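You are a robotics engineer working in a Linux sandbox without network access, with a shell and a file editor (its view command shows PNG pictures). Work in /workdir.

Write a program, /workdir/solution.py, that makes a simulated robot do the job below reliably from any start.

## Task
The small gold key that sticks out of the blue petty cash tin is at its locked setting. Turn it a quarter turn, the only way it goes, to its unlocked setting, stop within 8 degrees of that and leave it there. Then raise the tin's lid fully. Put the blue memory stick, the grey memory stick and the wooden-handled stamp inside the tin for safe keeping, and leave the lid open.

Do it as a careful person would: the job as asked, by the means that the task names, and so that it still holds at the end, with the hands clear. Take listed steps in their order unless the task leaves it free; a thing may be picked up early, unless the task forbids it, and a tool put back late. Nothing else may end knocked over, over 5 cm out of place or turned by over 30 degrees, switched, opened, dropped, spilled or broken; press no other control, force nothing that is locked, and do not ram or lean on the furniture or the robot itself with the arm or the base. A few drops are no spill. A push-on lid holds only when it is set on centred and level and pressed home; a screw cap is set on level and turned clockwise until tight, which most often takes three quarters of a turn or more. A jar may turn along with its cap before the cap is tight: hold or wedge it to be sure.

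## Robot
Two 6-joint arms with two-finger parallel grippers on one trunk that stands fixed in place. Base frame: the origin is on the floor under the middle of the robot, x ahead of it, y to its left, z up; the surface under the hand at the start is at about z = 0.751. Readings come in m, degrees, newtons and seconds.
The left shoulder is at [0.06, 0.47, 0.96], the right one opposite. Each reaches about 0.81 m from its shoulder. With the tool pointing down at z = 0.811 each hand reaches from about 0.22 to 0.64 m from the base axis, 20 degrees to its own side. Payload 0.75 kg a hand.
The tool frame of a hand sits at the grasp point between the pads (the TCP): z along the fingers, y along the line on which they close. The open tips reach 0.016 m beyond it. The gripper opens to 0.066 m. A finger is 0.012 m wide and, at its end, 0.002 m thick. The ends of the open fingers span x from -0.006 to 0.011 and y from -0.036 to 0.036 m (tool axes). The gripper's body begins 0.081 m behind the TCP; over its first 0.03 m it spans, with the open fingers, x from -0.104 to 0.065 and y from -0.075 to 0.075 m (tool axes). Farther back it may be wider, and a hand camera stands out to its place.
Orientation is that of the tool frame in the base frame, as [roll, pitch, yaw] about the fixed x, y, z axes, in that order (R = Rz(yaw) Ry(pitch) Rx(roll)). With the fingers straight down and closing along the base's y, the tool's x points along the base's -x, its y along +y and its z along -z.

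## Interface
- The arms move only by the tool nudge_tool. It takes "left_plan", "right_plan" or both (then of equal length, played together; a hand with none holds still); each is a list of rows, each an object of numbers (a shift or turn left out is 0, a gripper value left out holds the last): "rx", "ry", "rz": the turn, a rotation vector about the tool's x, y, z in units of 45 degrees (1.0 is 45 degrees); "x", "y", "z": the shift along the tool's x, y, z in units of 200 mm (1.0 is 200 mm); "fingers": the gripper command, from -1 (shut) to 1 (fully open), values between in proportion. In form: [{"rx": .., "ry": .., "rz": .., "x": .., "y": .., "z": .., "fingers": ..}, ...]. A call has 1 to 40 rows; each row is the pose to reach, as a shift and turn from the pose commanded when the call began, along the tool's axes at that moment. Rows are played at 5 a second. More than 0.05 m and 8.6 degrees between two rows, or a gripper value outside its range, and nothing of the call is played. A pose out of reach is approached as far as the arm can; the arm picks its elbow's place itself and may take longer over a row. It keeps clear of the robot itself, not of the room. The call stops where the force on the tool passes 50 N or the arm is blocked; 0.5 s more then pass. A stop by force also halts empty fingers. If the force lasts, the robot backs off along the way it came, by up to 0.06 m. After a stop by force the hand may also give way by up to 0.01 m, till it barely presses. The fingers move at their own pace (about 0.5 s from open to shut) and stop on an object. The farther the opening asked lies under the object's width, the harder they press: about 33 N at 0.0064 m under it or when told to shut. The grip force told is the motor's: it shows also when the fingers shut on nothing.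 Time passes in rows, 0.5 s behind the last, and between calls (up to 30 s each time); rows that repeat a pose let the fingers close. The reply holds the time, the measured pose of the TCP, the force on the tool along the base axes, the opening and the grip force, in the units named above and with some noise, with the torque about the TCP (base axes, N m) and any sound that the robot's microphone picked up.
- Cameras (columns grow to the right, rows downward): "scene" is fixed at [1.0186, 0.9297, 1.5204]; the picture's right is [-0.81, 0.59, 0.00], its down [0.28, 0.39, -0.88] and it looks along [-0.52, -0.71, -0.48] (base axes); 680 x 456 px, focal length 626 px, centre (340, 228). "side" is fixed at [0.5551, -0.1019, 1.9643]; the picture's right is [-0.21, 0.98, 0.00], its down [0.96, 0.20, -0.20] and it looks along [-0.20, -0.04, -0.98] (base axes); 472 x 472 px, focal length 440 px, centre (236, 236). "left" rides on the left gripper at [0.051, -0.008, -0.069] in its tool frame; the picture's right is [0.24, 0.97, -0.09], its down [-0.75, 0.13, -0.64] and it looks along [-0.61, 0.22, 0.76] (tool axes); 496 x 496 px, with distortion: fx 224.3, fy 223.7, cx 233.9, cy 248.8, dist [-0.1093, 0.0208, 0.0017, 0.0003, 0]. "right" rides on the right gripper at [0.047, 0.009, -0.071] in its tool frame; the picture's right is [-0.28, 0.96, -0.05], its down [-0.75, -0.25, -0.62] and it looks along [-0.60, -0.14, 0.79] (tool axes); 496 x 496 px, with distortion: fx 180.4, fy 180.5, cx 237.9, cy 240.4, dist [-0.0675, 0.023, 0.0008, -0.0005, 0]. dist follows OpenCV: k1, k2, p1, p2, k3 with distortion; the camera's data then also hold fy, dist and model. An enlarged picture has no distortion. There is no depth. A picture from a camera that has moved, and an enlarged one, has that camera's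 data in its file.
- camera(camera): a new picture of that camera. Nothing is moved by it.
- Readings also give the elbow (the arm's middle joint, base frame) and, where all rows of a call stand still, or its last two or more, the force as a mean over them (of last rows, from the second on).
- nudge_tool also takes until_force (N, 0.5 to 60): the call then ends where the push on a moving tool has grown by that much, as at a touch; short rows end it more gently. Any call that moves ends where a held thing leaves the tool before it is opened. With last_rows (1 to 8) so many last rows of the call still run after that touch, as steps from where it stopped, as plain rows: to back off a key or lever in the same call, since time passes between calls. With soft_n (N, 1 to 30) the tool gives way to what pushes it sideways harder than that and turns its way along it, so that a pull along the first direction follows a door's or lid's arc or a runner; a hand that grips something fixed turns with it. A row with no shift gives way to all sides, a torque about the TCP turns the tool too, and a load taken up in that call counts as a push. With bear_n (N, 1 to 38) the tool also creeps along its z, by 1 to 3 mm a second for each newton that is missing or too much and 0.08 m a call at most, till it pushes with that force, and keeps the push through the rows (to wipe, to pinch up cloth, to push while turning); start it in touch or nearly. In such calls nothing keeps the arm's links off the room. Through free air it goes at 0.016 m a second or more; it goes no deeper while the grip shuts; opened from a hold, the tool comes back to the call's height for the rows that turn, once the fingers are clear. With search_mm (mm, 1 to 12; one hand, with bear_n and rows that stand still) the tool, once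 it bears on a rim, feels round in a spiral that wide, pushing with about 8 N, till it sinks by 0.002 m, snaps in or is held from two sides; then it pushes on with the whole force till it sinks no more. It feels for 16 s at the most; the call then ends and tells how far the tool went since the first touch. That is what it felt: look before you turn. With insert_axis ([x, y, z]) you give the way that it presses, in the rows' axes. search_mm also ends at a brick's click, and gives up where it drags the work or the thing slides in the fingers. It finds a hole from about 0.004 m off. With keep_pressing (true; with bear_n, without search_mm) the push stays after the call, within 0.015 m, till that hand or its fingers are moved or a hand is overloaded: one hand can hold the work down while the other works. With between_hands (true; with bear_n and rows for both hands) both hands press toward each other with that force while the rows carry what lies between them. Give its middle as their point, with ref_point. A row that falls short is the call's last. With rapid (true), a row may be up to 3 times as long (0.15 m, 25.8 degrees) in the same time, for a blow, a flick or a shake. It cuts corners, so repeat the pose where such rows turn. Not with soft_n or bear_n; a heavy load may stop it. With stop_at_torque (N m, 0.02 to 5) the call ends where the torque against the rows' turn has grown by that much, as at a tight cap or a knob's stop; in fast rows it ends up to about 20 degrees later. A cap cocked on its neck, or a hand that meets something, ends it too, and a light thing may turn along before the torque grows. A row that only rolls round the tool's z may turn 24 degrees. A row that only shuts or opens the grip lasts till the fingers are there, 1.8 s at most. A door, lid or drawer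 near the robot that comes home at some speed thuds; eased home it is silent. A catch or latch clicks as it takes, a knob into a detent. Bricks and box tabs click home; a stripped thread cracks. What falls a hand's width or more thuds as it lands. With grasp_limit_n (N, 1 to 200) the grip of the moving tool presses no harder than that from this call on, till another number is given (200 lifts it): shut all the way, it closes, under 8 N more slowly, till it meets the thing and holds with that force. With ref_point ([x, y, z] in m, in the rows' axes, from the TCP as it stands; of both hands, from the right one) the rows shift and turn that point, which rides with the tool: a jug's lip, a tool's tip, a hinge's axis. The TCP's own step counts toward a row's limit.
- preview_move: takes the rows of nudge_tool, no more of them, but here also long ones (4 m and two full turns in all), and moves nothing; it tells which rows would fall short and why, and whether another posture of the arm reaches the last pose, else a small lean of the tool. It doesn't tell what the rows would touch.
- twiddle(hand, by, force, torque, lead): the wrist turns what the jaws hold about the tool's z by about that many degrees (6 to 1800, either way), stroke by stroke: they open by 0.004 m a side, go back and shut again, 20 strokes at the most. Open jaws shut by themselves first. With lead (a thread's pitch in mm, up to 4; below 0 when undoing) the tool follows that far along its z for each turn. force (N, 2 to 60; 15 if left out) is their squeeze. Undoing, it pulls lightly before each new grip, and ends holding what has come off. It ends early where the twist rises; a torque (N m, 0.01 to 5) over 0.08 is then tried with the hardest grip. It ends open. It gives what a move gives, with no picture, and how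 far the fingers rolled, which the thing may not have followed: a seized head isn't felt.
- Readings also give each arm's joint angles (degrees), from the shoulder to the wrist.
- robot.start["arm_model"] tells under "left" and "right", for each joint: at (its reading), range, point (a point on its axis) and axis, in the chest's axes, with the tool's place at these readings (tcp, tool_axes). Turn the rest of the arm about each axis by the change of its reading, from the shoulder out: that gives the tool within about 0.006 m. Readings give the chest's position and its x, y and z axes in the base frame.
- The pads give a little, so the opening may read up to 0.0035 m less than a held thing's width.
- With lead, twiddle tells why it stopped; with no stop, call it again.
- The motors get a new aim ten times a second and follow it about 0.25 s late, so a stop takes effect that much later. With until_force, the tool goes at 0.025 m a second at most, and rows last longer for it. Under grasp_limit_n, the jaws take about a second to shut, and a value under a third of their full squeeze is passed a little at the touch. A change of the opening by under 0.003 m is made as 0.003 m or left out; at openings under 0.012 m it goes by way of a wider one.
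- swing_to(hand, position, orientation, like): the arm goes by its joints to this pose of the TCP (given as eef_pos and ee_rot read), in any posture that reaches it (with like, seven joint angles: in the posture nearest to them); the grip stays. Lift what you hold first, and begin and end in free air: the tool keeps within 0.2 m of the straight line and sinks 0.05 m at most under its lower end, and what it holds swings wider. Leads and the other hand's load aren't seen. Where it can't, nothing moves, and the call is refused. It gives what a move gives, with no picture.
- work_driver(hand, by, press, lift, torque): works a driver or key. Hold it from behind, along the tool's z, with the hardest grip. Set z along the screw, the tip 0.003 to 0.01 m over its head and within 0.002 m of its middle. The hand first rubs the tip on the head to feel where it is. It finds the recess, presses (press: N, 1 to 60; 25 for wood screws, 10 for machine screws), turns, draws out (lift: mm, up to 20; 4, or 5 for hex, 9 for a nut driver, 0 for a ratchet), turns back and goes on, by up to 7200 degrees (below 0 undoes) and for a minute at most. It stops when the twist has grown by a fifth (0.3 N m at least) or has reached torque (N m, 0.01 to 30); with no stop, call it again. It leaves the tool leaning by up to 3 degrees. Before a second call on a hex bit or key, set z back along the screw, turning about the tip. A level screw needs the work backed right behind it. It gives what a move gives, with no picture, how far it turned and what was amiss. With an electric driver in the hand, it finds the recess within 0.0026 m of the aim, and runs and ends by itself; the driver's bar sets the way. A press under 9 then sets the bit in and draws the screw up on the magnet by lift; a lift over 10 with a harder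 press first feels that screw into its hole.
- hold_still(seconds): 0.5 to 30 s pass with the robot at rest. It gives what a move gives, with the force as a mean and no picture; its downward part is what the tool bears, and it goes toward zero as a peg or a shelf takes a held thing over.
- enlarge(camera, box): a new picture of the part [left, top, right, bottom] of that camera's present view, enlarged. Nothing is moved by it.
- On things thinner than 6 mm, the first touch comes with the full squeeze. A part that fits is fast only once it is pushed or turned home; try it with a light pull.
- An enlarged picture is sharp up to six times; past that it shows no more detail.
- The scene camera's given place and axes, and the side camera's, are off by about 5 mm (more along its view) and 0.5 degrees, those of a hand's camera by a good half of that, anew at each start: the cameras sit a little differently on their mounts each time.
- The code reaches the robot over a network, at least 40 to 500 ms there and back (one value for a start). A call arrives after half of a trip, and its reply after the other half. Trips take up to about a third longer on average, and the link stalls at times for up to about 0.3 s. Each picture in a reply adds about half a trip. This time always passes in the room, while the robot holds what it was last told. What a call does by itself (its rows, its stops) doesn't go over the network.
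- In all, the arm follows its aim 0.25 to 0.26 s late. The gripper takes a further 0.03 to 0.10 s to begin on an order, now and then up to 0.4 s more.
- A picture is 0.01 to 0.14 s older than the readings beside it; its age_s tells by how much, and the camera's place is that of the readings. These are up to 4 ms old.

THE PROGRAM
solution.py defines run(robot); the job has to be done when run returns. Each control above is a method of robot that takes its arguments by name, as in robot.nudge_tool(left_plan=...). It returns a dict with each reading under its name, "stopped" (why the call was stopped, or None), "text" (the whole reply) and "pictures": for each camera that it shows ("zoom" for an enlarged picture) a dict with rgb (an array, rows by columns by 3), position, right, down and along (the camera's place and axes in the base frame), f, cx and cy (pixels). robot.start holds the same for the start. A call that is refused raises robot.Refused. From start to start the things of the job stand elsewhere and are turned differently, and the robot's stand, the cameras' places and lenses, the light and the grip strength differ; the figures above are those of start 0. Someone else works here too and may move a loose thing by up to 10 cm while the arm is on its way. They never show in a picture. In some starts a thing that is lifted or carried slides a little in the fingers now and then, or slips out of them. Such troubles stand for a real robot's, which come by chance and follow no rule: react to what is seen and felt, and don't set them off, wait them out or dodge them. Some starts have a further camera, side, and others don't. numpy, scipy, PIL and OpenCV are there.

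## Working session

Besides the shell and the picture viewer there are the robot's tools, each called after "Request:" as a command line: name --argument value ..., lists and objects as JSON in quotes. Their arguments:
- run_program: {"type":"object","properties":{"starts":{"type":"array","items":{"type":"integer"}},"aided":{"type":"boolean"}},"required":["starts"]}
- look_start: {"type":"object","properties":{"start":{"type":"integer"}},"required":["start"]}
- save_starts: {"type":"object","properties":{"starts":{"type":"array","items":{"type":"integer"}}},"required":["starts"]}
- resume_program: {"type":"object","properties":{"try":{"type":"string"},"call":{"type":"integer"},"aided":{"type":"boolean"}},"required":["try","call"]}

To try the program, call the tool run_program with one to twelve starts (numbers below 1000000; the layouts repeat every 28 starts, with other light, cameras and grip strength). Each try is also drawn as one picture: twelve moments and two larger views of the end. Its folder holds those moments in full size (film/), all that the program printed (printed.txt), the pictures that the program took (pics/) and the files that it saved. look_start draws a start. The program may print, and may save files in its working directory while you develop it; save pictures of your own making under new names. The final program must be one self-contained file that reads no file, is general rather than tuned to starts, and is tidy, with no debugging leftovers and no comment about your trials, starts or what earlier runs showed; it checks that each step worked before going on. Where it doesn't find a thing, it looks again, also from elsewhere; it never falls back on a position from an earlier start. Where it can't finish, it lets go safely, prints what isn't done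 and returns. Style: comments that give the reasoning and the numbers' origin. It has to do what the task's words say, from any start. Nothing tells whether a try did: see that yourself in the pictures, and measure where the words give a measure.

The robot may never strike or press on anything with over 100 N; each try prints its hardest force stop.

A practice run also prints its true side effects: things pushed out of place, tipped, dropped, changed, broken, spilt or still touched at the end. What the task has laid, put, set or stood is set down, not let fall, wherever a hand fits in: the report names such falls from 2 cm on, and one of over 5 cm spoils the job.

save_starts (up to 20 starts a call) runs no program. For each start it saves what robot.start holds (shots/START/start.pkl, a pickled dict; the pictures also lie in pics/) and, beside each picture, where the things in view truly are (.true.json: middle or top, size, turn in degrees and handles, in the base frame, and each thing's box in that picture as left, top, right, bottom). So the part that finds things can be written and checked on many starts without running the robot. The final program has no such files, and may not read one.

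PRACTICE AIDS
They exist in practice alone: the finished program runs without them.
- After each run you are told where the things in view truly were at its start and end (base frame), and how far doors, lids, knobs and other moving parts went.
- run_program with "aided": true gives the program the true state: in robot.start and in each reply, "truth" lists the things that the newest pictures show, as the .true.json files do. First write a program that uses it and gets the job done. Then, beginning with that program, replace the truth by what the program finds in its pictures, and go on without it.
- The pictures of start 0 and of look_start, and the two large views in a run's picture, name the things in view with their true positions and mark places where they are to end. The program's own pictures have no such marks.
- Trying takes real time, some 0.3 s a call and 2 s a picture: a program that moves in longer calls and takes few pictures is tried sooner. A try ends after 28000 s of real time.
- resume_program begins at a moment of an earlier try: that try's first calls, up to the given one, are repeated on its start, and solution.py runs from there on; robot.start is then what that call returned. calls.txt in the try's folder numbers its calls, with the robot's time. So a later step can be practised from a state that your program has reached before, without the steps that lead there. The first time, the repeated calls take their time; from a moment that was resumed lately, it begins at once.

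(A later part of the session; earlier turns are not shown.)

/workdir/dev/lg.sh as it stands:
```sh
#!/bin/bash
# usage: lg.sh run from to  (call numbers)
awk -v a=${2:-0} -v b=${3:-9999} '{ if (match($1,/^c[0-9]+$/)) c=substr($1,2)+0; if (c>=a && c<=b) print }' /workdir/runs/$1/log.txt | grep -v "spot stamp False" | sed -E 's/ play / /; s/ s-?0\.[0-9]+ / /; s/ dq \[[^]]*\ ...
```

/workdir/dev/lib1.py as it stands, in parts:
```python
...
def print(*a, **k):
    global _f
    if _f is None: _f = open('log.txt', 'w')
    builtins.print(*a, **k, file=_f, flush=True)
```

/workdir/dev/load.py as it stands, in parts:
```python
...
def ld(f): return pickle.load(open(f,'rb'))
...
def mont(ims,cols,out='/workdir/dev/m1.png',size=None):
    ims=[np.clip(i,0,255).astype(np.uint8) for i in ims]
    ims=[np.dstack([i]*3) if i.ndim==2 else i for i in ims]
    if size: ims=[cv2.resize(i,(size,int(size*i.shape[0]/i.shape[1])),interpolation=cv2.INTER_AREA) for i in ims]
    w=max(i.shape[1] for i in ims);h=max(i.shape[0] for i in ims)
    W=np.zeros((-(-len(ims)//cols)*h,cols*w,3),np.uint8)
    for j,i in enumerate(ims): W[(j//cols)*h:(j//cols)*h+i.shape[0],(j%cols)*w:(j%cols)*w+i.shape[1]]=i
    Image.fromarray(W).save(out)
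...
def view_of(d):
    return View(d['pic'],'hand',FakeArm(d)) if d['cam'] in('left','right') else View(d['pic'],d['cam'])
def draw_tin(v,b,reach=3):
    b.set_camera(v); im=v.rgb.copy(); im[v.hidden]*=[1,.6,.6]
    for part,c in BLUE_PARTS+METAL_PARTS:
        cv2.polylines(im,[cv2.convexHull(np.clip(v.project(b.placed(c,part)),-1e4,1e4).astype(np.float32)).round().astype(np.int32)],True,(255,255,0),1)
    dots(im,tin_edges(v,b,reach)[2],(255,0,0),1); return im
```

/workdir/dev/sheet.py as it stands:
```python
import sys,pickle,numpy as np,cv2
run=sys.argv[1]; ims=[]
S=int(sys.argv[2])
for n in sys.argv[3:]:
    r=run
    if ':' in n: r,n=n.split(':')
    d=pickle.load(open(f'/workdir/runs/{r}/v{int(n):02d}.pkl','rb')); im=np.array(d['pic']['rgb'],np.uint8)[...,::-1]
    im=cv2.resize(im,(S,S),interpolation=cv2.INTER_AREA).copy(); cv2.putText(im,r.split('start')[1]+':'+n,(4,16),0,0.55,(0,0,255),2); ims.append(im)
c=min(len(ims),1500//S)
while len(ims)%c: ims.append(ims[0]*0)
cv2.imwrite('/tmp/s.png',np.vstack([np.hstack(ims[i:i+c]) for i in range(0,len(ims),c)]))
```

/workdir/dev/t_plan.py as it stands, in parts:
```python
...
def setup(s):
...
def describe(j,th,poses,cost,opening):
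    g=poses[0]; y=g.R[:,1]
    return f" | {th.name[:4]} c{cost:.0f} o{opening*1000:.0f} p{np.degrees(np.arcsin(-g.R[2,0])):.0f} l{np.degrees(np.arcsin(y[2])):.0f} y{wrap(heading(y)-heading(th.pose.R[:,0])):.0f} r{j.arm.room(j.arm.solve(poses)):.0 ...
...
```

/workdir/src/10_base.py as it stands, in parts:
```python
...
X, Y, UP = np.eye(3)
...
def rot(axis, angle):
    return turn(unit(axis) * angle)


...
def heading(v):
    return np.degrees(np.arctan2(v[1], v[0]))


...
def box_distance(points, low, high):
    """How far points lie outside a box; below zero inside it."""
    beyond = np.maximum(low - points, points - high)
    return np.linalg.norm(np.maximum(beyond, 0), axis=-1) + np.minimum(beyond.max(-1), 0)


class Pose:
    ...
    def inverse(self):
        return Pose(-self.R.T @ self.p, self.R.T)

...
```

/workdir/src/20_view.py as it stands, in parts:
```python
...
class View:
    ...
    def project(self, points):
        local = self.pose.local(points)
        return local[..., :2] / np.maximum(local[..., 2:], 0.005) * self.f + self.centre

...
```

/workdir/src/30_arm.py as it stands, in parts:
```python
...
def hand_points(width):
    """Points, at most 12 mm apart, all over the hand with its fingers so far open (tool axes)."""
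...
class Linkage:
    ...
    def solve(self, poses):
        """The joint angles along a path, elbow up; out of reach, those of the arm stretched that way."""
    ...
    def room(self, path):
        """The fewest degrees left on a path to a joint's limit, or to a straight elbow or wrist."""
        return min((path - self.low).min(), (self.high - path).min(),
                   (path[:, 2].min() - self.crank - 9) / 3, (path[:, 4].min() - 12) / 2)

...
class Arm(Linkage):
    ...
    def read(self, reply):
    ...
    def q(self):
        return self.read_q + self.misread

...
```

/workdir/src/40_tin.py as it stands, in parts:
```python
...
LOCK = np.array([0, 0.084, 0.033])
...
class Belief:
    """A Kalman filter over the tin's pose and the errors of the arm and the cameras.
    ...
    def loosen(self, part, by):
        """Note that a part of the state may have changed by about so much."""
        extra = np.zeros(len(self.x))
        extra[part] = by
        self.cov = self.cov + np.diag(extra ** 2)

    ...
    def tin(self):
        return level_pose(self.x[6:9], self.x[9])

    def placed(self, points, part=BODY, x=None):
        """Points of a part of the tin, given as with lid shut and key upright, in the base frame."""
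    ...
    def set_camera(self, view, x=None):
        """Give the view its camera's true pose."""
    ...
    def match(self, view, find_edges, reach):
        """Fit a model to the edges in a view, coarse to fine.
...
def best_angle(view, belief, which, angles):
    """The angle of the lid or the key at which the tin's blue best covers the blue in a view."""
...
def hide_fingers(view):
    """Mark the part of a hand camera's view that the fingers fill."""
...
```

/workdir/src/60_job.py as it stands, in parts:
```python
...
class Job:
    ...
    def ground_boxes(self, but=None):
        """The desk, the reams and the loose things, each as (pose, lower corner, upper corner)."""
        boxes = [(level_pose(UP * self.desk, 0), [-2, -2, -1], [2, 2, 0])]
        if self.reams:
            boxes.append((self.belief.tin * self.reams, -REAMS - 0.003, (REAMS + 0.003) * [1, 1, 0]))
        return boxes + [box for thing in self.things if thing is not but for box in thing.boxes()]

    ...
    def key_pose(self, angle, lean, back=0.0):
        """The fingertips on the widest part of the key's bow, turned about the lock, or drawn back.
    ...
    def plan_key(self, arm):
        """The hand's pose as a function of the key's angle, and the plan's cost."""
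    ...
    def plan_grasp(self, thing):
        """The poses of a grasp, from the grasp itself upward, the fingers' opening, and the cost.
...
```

View /workdir/runs/021_start18/film.png

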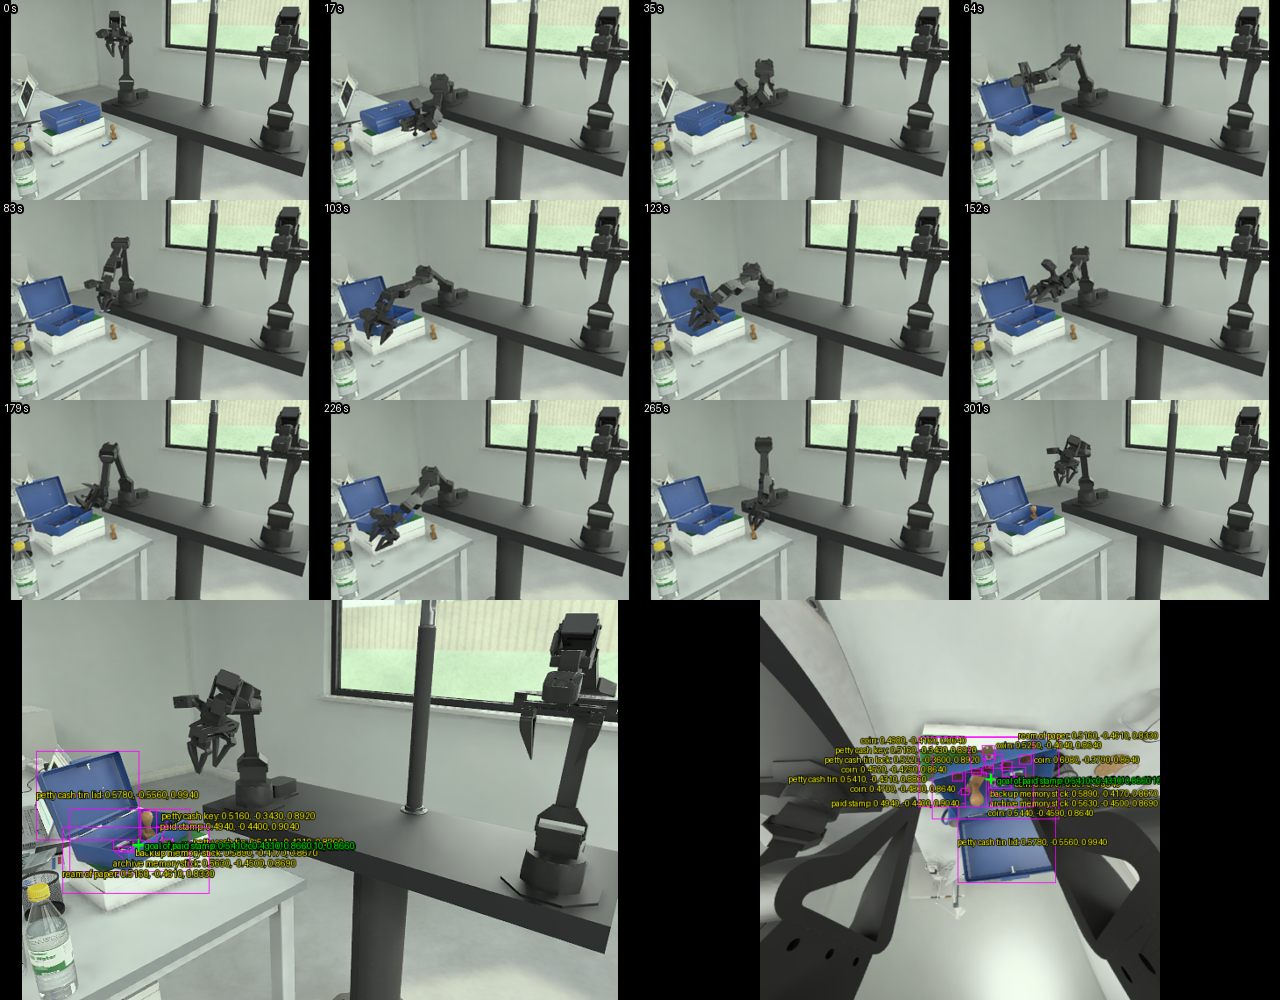

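```bash
cd /workdir && dev/lg.sh 021_start24 0 200 | grep -A400 -m1 "grasp grey" | grep -v "settle\|^M " | head -30; for s in 4 23 24; do dev/lg.sh 021_start$s | grep -A1 "measure<turn_key" | grep "^M" | cut -d']' -f2- ; done
```

```text
grasp grey cost 4.7 open .034 [.652 .144 .765] z[.5 -.19 -.85] y[.02 .98 -.21]
c63 travel<pick_up p=[.672 .167 .866] err=[.5 . .8] .1d q=[27 55 43 -5 49 32] F=[-29 14 1] w=.0659 gf=.1
c64 PIC v19 hand glance<pick_up
spot grey True [.662 .143 .749] z0 .745 yaw 3 up 1.0 sc [.67] T [.657 .14 .75] z0 .746 yaw 95.0 tilt 90
choose plan_grasp<pick_up 3.3
grasp grey cost 3.3 open .034 [.653 .147 .766] z[.41 -.21 -.89] y[.06 .98 -.21]
c65 travel<pick_up p=[.648 .149 .867] err=[.2 -.8 1] .1d q=[29 55 42 -1 55 28] F=[-30 14 -.] w=.0659 gf=.1
c66 PIC v20 hand glance<pick_up
spot grey True [.65 .141 .749] z0 .745 yaw -173 up 1.0 sc [.62] T [.657 .14 .75] z0 .746 yaw 95.0 tilt 90
choose plan_grasp<pick_up 4.2
grasp grey cost 4.2 open .034 [.65 .145 .766] z[.42 -.19 -.89] y[.01 .98 -.21]
c67 travel<pick_up p=[.66 .175 .866] err=[1.3 1.7 -.4] .2d q=[26 55 44 -1 54 29] F=[-28 14 -1] w=.0659 gf=.1
c68 PIC v21 hand glance<pick_up
spot grey True [.65 .142 .749] z0 .745 yaw -175 up 1.0 sc [.64] T [.657 .14 .75] z0 .746 yaw 95.0 tilt 90
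choose plan_grasp<pick_up 3.3
grasp grey cost 3.3 open .034 [.649 .146 .766] z[.42 -.2 -.89] y[.04 .98 -.21]
c69 travel<pick_up p=[.645 .148 .867] err=[-. -.6 1] .2d q=[29 54 44 -2 54 30] F=[-28 15 -.] w=.0659 gf=.1
c70 PIC v22 hand glance<pick_up
spot grey True [.65 .142 .749] z0 .745 yaw -175 up 1.0 sc [.61] T [.657 .14 .75] z0 .746 yaw 95.0 tilt 90
c71 pick_up p=[.649 .145 .803] err=[.3 -1.5 1.6] .5d q=[29 60 45 -2 47 31] F=[8 -6 5] w=.0339 gf=.0
c72 PIC v23 hand glance<pick_up
spot grey False sc [.5] T [.657 .14 .75] z0 .746 yaw 95.0 tilt 90
c73 pick_up p=[.646 .147 .865] err=[.4 -1.4 -1.4] .2d q=[29 55 43 -2 55 30] F=[-4 3 -7] w=.0339 gf=.2
FAILURE Failure it has moved
c74 travel<search p=[.612 .253 1.004] err=[.2 1.4 -2.4] .2d q=[12 44 38 28 86 -66] F=[-4 -1 -4] w=.0659 gf=.1
c75 PIC v24 hand search
spot grey True [.653 .145 .749] z0 .745 yaw -173 up 1.0 sc [.7] T [.657 .14 .75] z0 .746 yaw 95.0 tilt 90
choose plan_grasp<pick_up 3.7
grasp grey cost 3.7 open .034 [.652 .149 .766] z[.42 -.19 -.89] y[. .98 -.21]
c76 travel<pick_up p=[.649 .153 .867] err=[1.9 .8 .9] .1d q=[29 55 43 -3 55 32] F=[-29 16 -.] w=.0659 gf=.1
 43.5 lid .1 key -.3 tip [-1 123.5 46.3] i[.1 .1 1.8] T [.543, .132] .852 44.0 lid -.0 lock .0
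 43.3 lid .1 key 45.5 tip [-2.2 98 32] i[-1 .8 -.5] T [.543, .133] .852 44.0 lid -.0 lock 32.0
 44.1 lid .1 key 108.0 tip [2.6 98.2 32] i[2.8 -.9 .9] T [.542, .133] .852 44.0 lid -.0 lock 90.0
 43.7 lid 105.5 key 97.1 tip [-5.6 126.4 44.3] i[-4.5 2.8 -.] T [.544, .132] .852 44.0 lid 105.0 lock 90.0
 5.5 lid .1 key 5.5 tip [-1.4 123.8 42.8] i[.2 1.5 -.] T [.482, .05] .859 6.0 lid -.0 lock .0
 5.4 lid .1 key 45.2 tip [-.4 95.2 32.8] i[-.3 -.2 .4] T [.482, .05] .859 6.0 lid -.0 lock 29.7
 6.1 lid .1 key 105.5 tip [1.2 98.5 32.1] i[1.6 1.1 -.4] T [.481, .05] .859 6.0 lid -.0 lock 85.7
 5.2 lid 105.2 key 105.7 tip [.1 124.7 43.2] i[1.1 2.2 -.6] T [.484, .045] .859 6.0 lid 105.0 lock 85.7
 .5 lid .1 key 1.2 tip [.8 125.1 43.5] i[1.4 .4 .2] T [.492, -.001] .85 .0 lid -.0 lock .0
 -.0 lid .1 key 50.4 tip [-1.9 97.8 32.4] i[-1.9 -.1 .2] T [.492, -.001] .85 .0 lid -.0 lock 33.1
 .5 lid .1 key 110.3 tip [2.5 98 33.9] i[2.2 -.6 .9] T [.491, .0] .85 .0 lid -.0 lock 88.2
 .7 lid 105.4 key 110.9 tip [.2 122.2 44] i[1.3 -.4 .9] T [.492, -.001] .85 .0 lid 105.0 lock 88.2
```

```bash
cd /workdir && cat > dev/t_key2.py <<'E'
exec(open('/workdir/dev/load.py').read())
ims=[]
for r in sorted(glob.glob('runs/02[01]_start*')):
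    for f in sorted(glob.glob(r+'/v*.pkl')):
        d=ld(f)
        if d['who']!='measure<turn_key' or d['truth']['petty cash tin lock']['now']<20: continue
        k=d['truth']['petty cash key']; h=np.diff(k['foot_top_z'])[0]
        b=Belief(); b.x=d['x']; b.cov=d['cov']; v=b.set_camera(view_of(d)); hide_fingers(v)
        b.x[12]=best_angle(v,b,12,range(0,111,5)); a0=b.x[12]; b.loosen(12,3); b.loosen(b.TIN,[.003,.003,0,1.5]); b,q=b.match(v,tin_edges,25)
        print(f[5:],'lock',d['truth']['petty cash tin lock']['now'],'h',round(h*1000),k['centre'][2],k['yaw'],k['tilt'],'best',a0,'fit',b.x[12].round())
        im=draw_tin(v,b); c=v.project(b.placed(LOCK+Y*.012)).astype(int)
        if len(ims)<12 and q>.4: ims.append(np.vstack([cv2.resize(i[c[1]-45:c[1]+45,c[0]-45:c[0]+45],(240,240)) for i in(v.rgb,im)]))
mont(ims,6,'/tmp/s.png')
E
python dev/t_key2.py
```

```text
020_start2/v08.pkl lock 41.9 h 19 0.892 -172.0 90 best 45.0 fit 46.0
020_start2/v09.pkl lock 90.0 h 5 0.892 9.0 90 best 105.0 fit 105.0
021_start18/v06.pkl lock 30.8 h 19 0.892 -169.0 91 best 15.0 fit 17.0
021_start18/v11.pkl lock 30.8 h 19 0.892 -169.0 91 best 35.0 fit 35.0
021_start18/v12.pkl lock 90.0 h 4 0.892 11.0 90 best 90.0 fit 90.0
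021_start18/v59.pkl lock 90.0 h 4 0.892 17.0 90 best 90.0 fit 91.0
021_start23/v06.pkl lock 29.7 h 18 0.892 -174.0 90 best 45.0 fit 46.0
021_start23/v07.pkl lock 85.7 h 5 0.892 7.0 90 best 105.0 fit 105.0
021_start23/v26.pkl lock 85.7 h 4 0.892 5.0 90 best 105.0 fit 106.0
021_start24/v06.pkl lock 33.1 h 18 0.883 -180.0 90 best 50.0 fit 50.0
021_start24/v07.pkl lock 88.2 h 4 0.883 0.0 90 best 110.0 fit 111.0
021_start24/v45.pkl lock 88.2 h 4 0.883 0.0 90 best 110.0 fit 111.0
021_start4/v06.pkl lock 32.0 h 20 0.885 -137.0 92 best 45.0 fit 46.0
021_start4/v07.pkl lock 90.0 h 5 0.885 46.0 90 best 110.0 fit 110.0
021_start4/v26.pkl lock 90.0 h 5 0.885 45.0 90 best 95.0 fit 97.0
```

View /tmp/s.png

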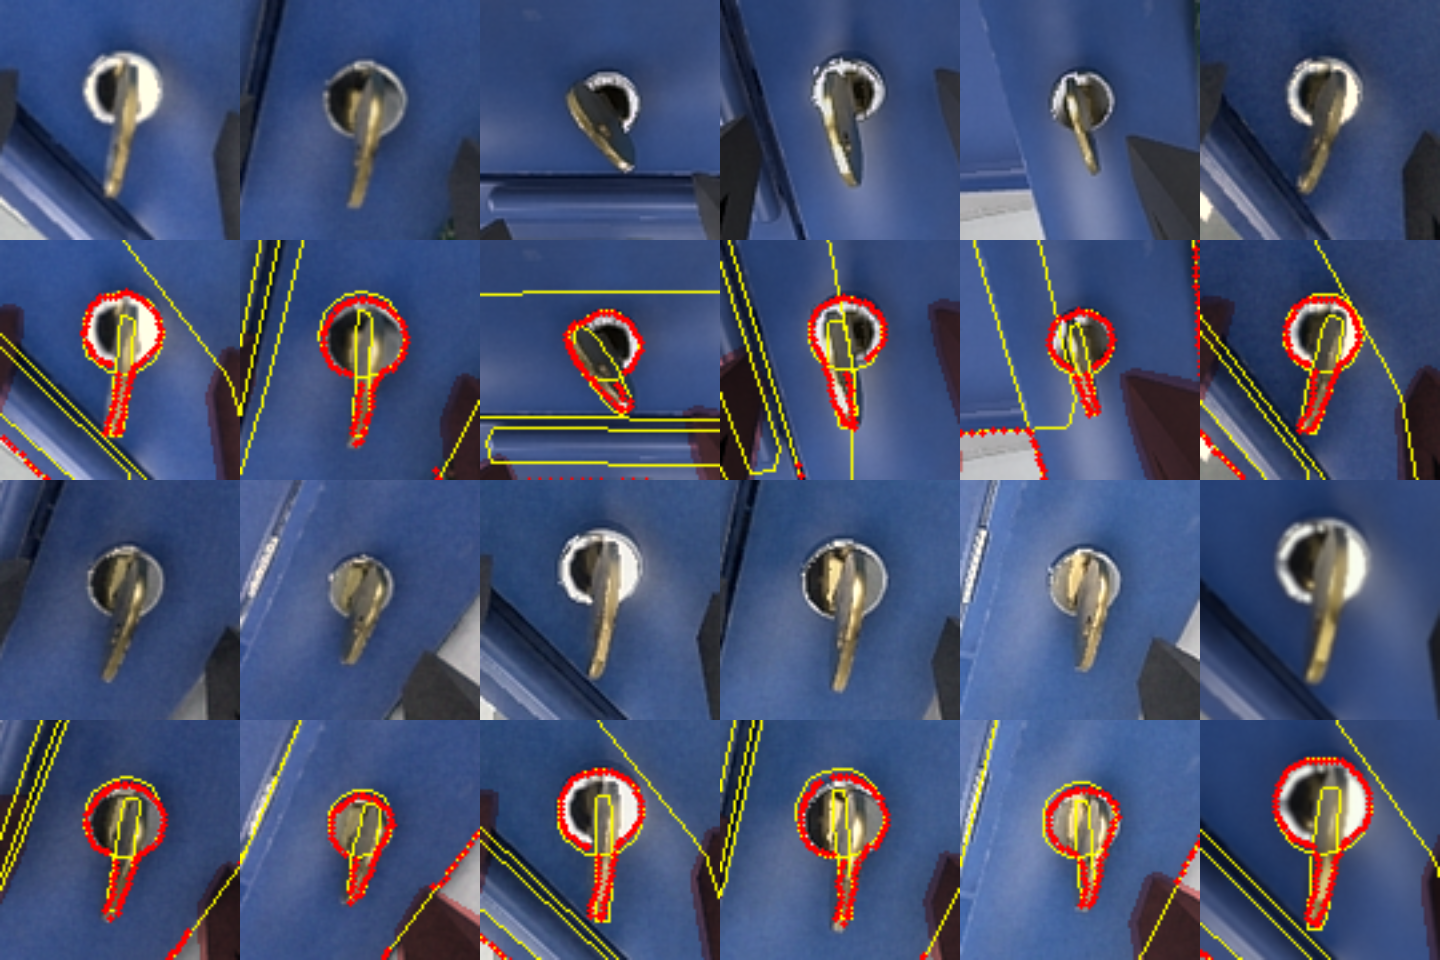

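```bash
cd /workdir && sed -i 's/b.loosen(12,3)/b.loosen(12,12)/' dev/t_key2.py && python dev/t_key2.py | awk '{print $3,$5,$NF}' | tr '\n' ';'; echo; cat > /tmp/a.py <<'E'
exec(open('/workdir/dev/t_plan.py').read().split("if __name__")[0])
for s in (18,27):
  j=setup(s); a=j.arm; print(a.low,a.high,a.crank,a.lengths)
  for ang in (0,24,48):
    for pitch in (-12,0,12,24):
        print(s,ang,pitch,[ (y,*(a.solve([j.key_pose(ang,(pitch,y))])[0][[2,4]]-[a.crank,0]).round().astype(int).tolist()) for y in (0,3,6,9)])
    if s==27: break
E
python /tmp/a.py; python dev/sheet.py 021_start24 370 19 20 23 021_start18:22
```

```text
41.9 19 48.0;90.0 5 101.0;30.8 19 24.0;30.8 19 40.0;90.0 4 87.0;90.0 4 92.0;29.7 18 52.0;85.7 5 107.0;85.7 4 110.0;33.1 18 50.0;88.2 4 104.0;88.2 4 119.0;32.0 20 46.0;90.0 5 111.0;90.0 5 101.0;
[-175. -104.    2. -175. -105. -175.] [175.  70. 178. 175. 126. 175.] 11.22099822813884 [0.3059 0.3    0.1997]
18 0 -12 [(0, 0, 132), (3, 15, 130), (6, 24, 128), (9, 31, 125)]
18 0 0 [(0, 4, 130), (3, 20, 127), (6, 28, 124), (9, 34, 121)]
18 0 12 [(0, 17, 126), (3, 26, 122), (6, 33, 118), (9, 38, 115)]
18 0 24 [(0, 27, 119), (3, 33, 116), (6, 38, 112), (9, 42, 109)]
18 24 -12 [(0, 21, 128), (3, 28, 125), (6, 34, 123), (9, 40, 120)]
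18 24 0 [(0, 0, 130), (3, 18, 127), (6, 27, 123), (9, 33, 120)]
18 24 12 [(0, 0, 133), (3, 0, 130), (6, 19, 125), (9, 27, 120)]
18 24 24 [(0, 0, 134), (3, 0, 132), (6, 11, 127), (9, 22, 122)]
18 48 -12 [(0, 31, 124), (3, 35, 121), (6, 40, 119), (9, 44, 116)]
18 48 0 [(0, 0, 130), (3, 15, 127), (6, 23, 124), (9, 29, 121)]
18 48 12 [(0, 0, 136), (3, 0, 134), (6, 0, 132), (9, 0, 130)]
18 48 24 [(0, 0, 141), (3, 0, 139), (6, 0, 137), (9, 0, 135)]
[-175. -104.    2. -175. -105. -175.] [175.  70. 178. 175. 126. 175.] 11.226261639931181 [0.3059 0.3    0.1997]
27 0 -12 [(0, 79, 112), (3, 82, 111), (6, 84, 109), (9, 87, 107)]
27 0 0 [(0, 81, 104), (3, 84, 102), (6, 87, 100), (9, 89, 98)]
27 0 12 [(0, 82, 96), (3, 85, 94), (6, 88, 92), (9, 91, 90)]
27 0 24 [(0, 83, 89), (3, 86, 86), (6, 89, 84), (9, 92, 82)]
```

View /tmp/s.png

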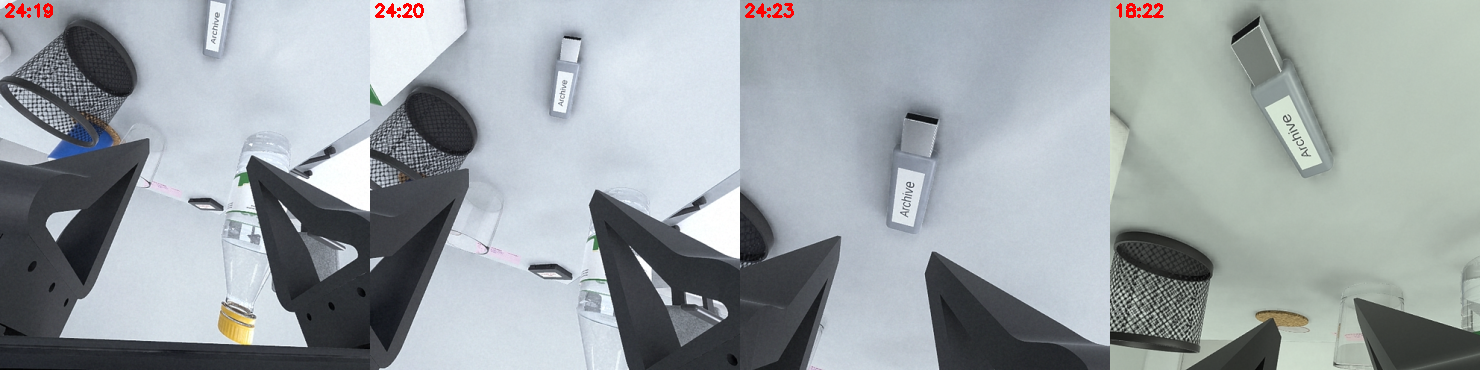

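```bash
cd /workdir && cat > /tmp/a.py <<'E'
exec(open('/workdir/dev/t_plan.py').read().split("if __name__")[0])
for s in range(28):
  j=setup(s); a=j.arm; hand,c=j.plan_key(a)
  P=[j.key_pose(x,(0,0)) for x in range(0,117,29)]; q=a.solve(P); pts=hand_points(.04)
  cl=min(box_distance((pl.inverse()*p)(pts),lo,hi).min() for p in P for pl,lo,hi in j.ground_boxes())
  print(s,f"c{c:.1f} room {a.room(q):.0f} q5 {q[0,4]:.0f} q6 {q[0,5]:.0f} cl{cl*1000:.0f}",end=' | ')
print()
j=setup(18); R0=j.belief.tin*j.reams; t0=j.belief.tin; k=t0([0,.1,0]); j.belief.x[11]=105
for sw in (0,4,8,12,16):
    j.belief.x[6:9]=k+rot(UP,sw)@(t0.p-k); j.belief.x[9]=heading(t0.R[:,0])+sw; j.reams=j.belief.tin.inverse()*R0
    print(sw,describe(j,j.things[1],*j.plan_grasp(j.things[1])))
E
python /tmp/a.py;  dev/lg.sh 021_start18 76 160 | grep "FAIL\|!!\|^grasp\|grip (0,\|^M" | cut -c1-150 | head -30
```

```text
0 c0.0 room 21 q5 74 q6 -141 cl12 | 1 c0.0 room 20 q5 74 q6 -140 cl13 | 2 c0.0 room 26 q5 73 q6 -149 cl14 | 3 c0.0 room 17 q5 79 q6 -137 cl26 | 4 c1.7 room 1 q5 77 q6 -174 cl29 | 5 c0.0 room 17 q5 87 q6 -135 cl13 | 6 c0.0 room 24 q5 73 q6 -149 cl28 | 7 c0.0 room 25 q5 78 q6 -150 cl14 | 8 c0.0 room 19 q5 76 q6 -141 cl24 | 9 c0.0 room 23 q5 76 q6 -152 cl17 | 10 c0.0 room 15 q5 76 q6 -132 cl14 | 11 c0.0 room 21 q5 77 q6 -140 cl33 | 12 c2.3 room -118 q5 91 q6 178 cl14 | 13 c0.0 room 25 q5 73 q6 -147 cl24 | 14 c0.0 room 16 q5 78 q6 -135 cl28 | 15 c0.2 room 22 q5 74 q6 -146 cl13 | 16 c0.0 room 24 q5 76 q6 -146 cl12 | 17 c0.0 room 22 q5 72 q6 -147 cl32 | 18 c39.1 room -15 q5 130 q6 -101 cl33 | 19 c0.0 room 15 q5 83 q6 -134 cl31 | 20 c0.0 room 19 q5 80 q6 -136 cl9 | 21 c0.0 room 18 q5 80 q6 -137 cl18 | 22 c0.0 room 16 q5 83 q6 -133 cl43 | 23 c0.0 room 26 q5 79 q6 -149 cl31 | 24 c0.0 room 20 q5 77 q6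 -141 cl37 | 25 c0.0 room 19 q5 71 q6 -142 cl12 | 26 c0.0 room 17 q5 79 q6 -136 cl14 | 27 c0.0 room 22 q5 104 q6 -140 cl18 | 
0  | grey c4 o34 p34 l-12 y-97 r8
4  | grey c7 o34 p44 l-12 y-97 r8
8  | grey c11 o34 p44 l-12 y-104 r8
12  | grey c59 o34 p44 l-12 y-104 r8
16  | grey c110 o34 p35 l-6 y-90 r8
!! nudge_tool stopped in row 1 (right hand): the arm was blocked (hand on something outside); the commanded pose is now the measured one []
c80 grip (0,) w=.0 gf=25.6 p=[.7085 -.2787 .8585] F=[-16 -8 1]
FAILURE Failure the fingers missed it
M q=.76 tin [.542 -.426 .859] 11.2 lid 105.6 key 92.2 tip [127.8 140.8 260.5] i[2.6 3.1 -4.2] T [.551, -.422] .859 7.0 lid 105.0 lock 90.0
M q=.79 tin [.542 -.426 .859] 11.1 lid 105.6 key 92.1 tip [116.4 164.4 316.9] i[-.1 .1 -1.9] T [.551, -.422] .859 7.0 lid 105.0 lock 90.0
M q=.79 tin [.542 -.426 .859] 11.0 lid 105.5 key 92.1 tip [120.5 170.5 325.4] i[-1.4 -.1 3.1] T [.551, -.422] .859 7.0 lid 105.0 lock 90.0
M q=.59 tin [.543 -.425 .858] 10.3 lid 105.6 key 92.1 tip [-59.2 199.6 293] i[-6 -1.5 1.1] T [.551, -.422] .859 7.0 lid 105.0 lock 90.0
grasp grey cost 34.7 open .034 [.671 -.284 .78] z[.65 -.31 -.69] y[.24 .95 -.21]
M q=.00 tin [.543 -.425 .858] 10.3 lid 105.6 key 92.1 tip [212.7 333.1 158.2] i[. . .] T [.551, -.422] .859 7.0 lid 105.0 lock 90.0
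M q=.00 tin [.543 -.425 .858] 10.3 lid 105.6 key 92.1 tip [169.3 231.7 214.2] i[. . .] T [.551, -.422] .859 7.0 lid 105.0 lock 90.0
M q=.00 tin [.543 -.425 .858] 10.3 lid 105.6 key 92.1 tip [155.3 295.2 215.7] i[. . .] T [.551, -.422] .859 7.0 lid 105.0 lock 90.0
M q=.00 tin [.543 -.425 .858] 10.3 lid 105.6 key 92.1 tip [104.2 163.6 166.5] i[. . .] T [.551, -.422] .859 7.0 lid 105.0 lock 90.0
M q=.00 tin [.543 -.425 .858] 10.3 lid 105.6 key 92.1 tip [58.7 70.8 132.3] i[. . .] T [.551, -.422] .859 7.0 lid 105.0 lock 90.0
M q=.00 tin [.543 -.425 .858] 10.3 lid 105.6 key 92.1 tip [-32.3 54 181.2] i[. . .] T [.551, -.422] .859 7.0 lid 105.0 lock 90.0
M q=.81 tin [.543 -.425 .858] 10.3 lid 105.3 key 92.1 tip [-60.3 27.1 172.6] i[2.2 -7 -.6] T [.542, -.416] .859 11.0 lid 105.0 lock 90.0
grasp grey cost 111.1 open .034 [.69 -.302 .776] z[.63 -.14 -.77] y[.21 .98 .]
M q=.00 tin [.543 -.425 .858] 10.3 lid 105.3 key 92.1 tip [-38.5 42.3 182.8] i[. . .] T [.553, -.43] .859 14.0 lid 105.0 lock 90.0
!! nudge_tool stopped in row 2 (right hand): the force on the tool passed its limit at 56 N (the readings are from after the stop); the commanded pose
FAILURE Stopped stopped in row 2 (right hand): the force on the tool passed its limit at 56 N (the readings are from after the stop); the commanded po
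M q=.74 tin [.544 -.426 .858] 11.0 lid 105.7 key 92.2 tip [123.8 92.9 196.3] i[-2.5 -10.3 3.9] T [.551, -.428] .859 16.0 lid 105.0 lock 90.0
grasp grey cost 70.2 open .034 [.695 -.289 .779] z[.64 -.34 -.69] y[.28 .94 -.21]
grasp grey cost 112.8 open .034 [.694 -.297 .78] z[.54 -.26 -.8] y[.15 .97 -.21]
grasp grey cost 109.5 open .034 [.695 -.301 .776] z[.56 -.1 -.82] y[.18 .98 .]
grasp grey cost 110.9 open .034 [.697 -.3 .778] z[.42 -.11 -.9] y[.04 .99 -.1]
c141 grip (0,) w=.0 gf=25.8 p=[.7141 -.2955 .8469] F=[-34 -11 29]
FAILURE Failure the fingers missed it
M q=.68 tin [.544 -.426 .858] 11.0 lid 105.7 key 92.2 tip [129.3 104.8 180.4] i[.2 .1 .6] T [.541, -.431] .859 16.0 lid 105.0 lock 90.0
grasp grey cost 93.2 open .034 [.691 -.29 .779] z[.64 -.34 -.69] y[.28 .94 -.21]
grasp grey cost 110.5 open .034 [.695 -.3 .778] z[.55 -.19 -.81] y[.19 .98 -.1]
grasp grey cost 104.8 open .034 [.697 -.299 .78] z[.45 -.1 -.89] y[-.19 .96 -.21]
```

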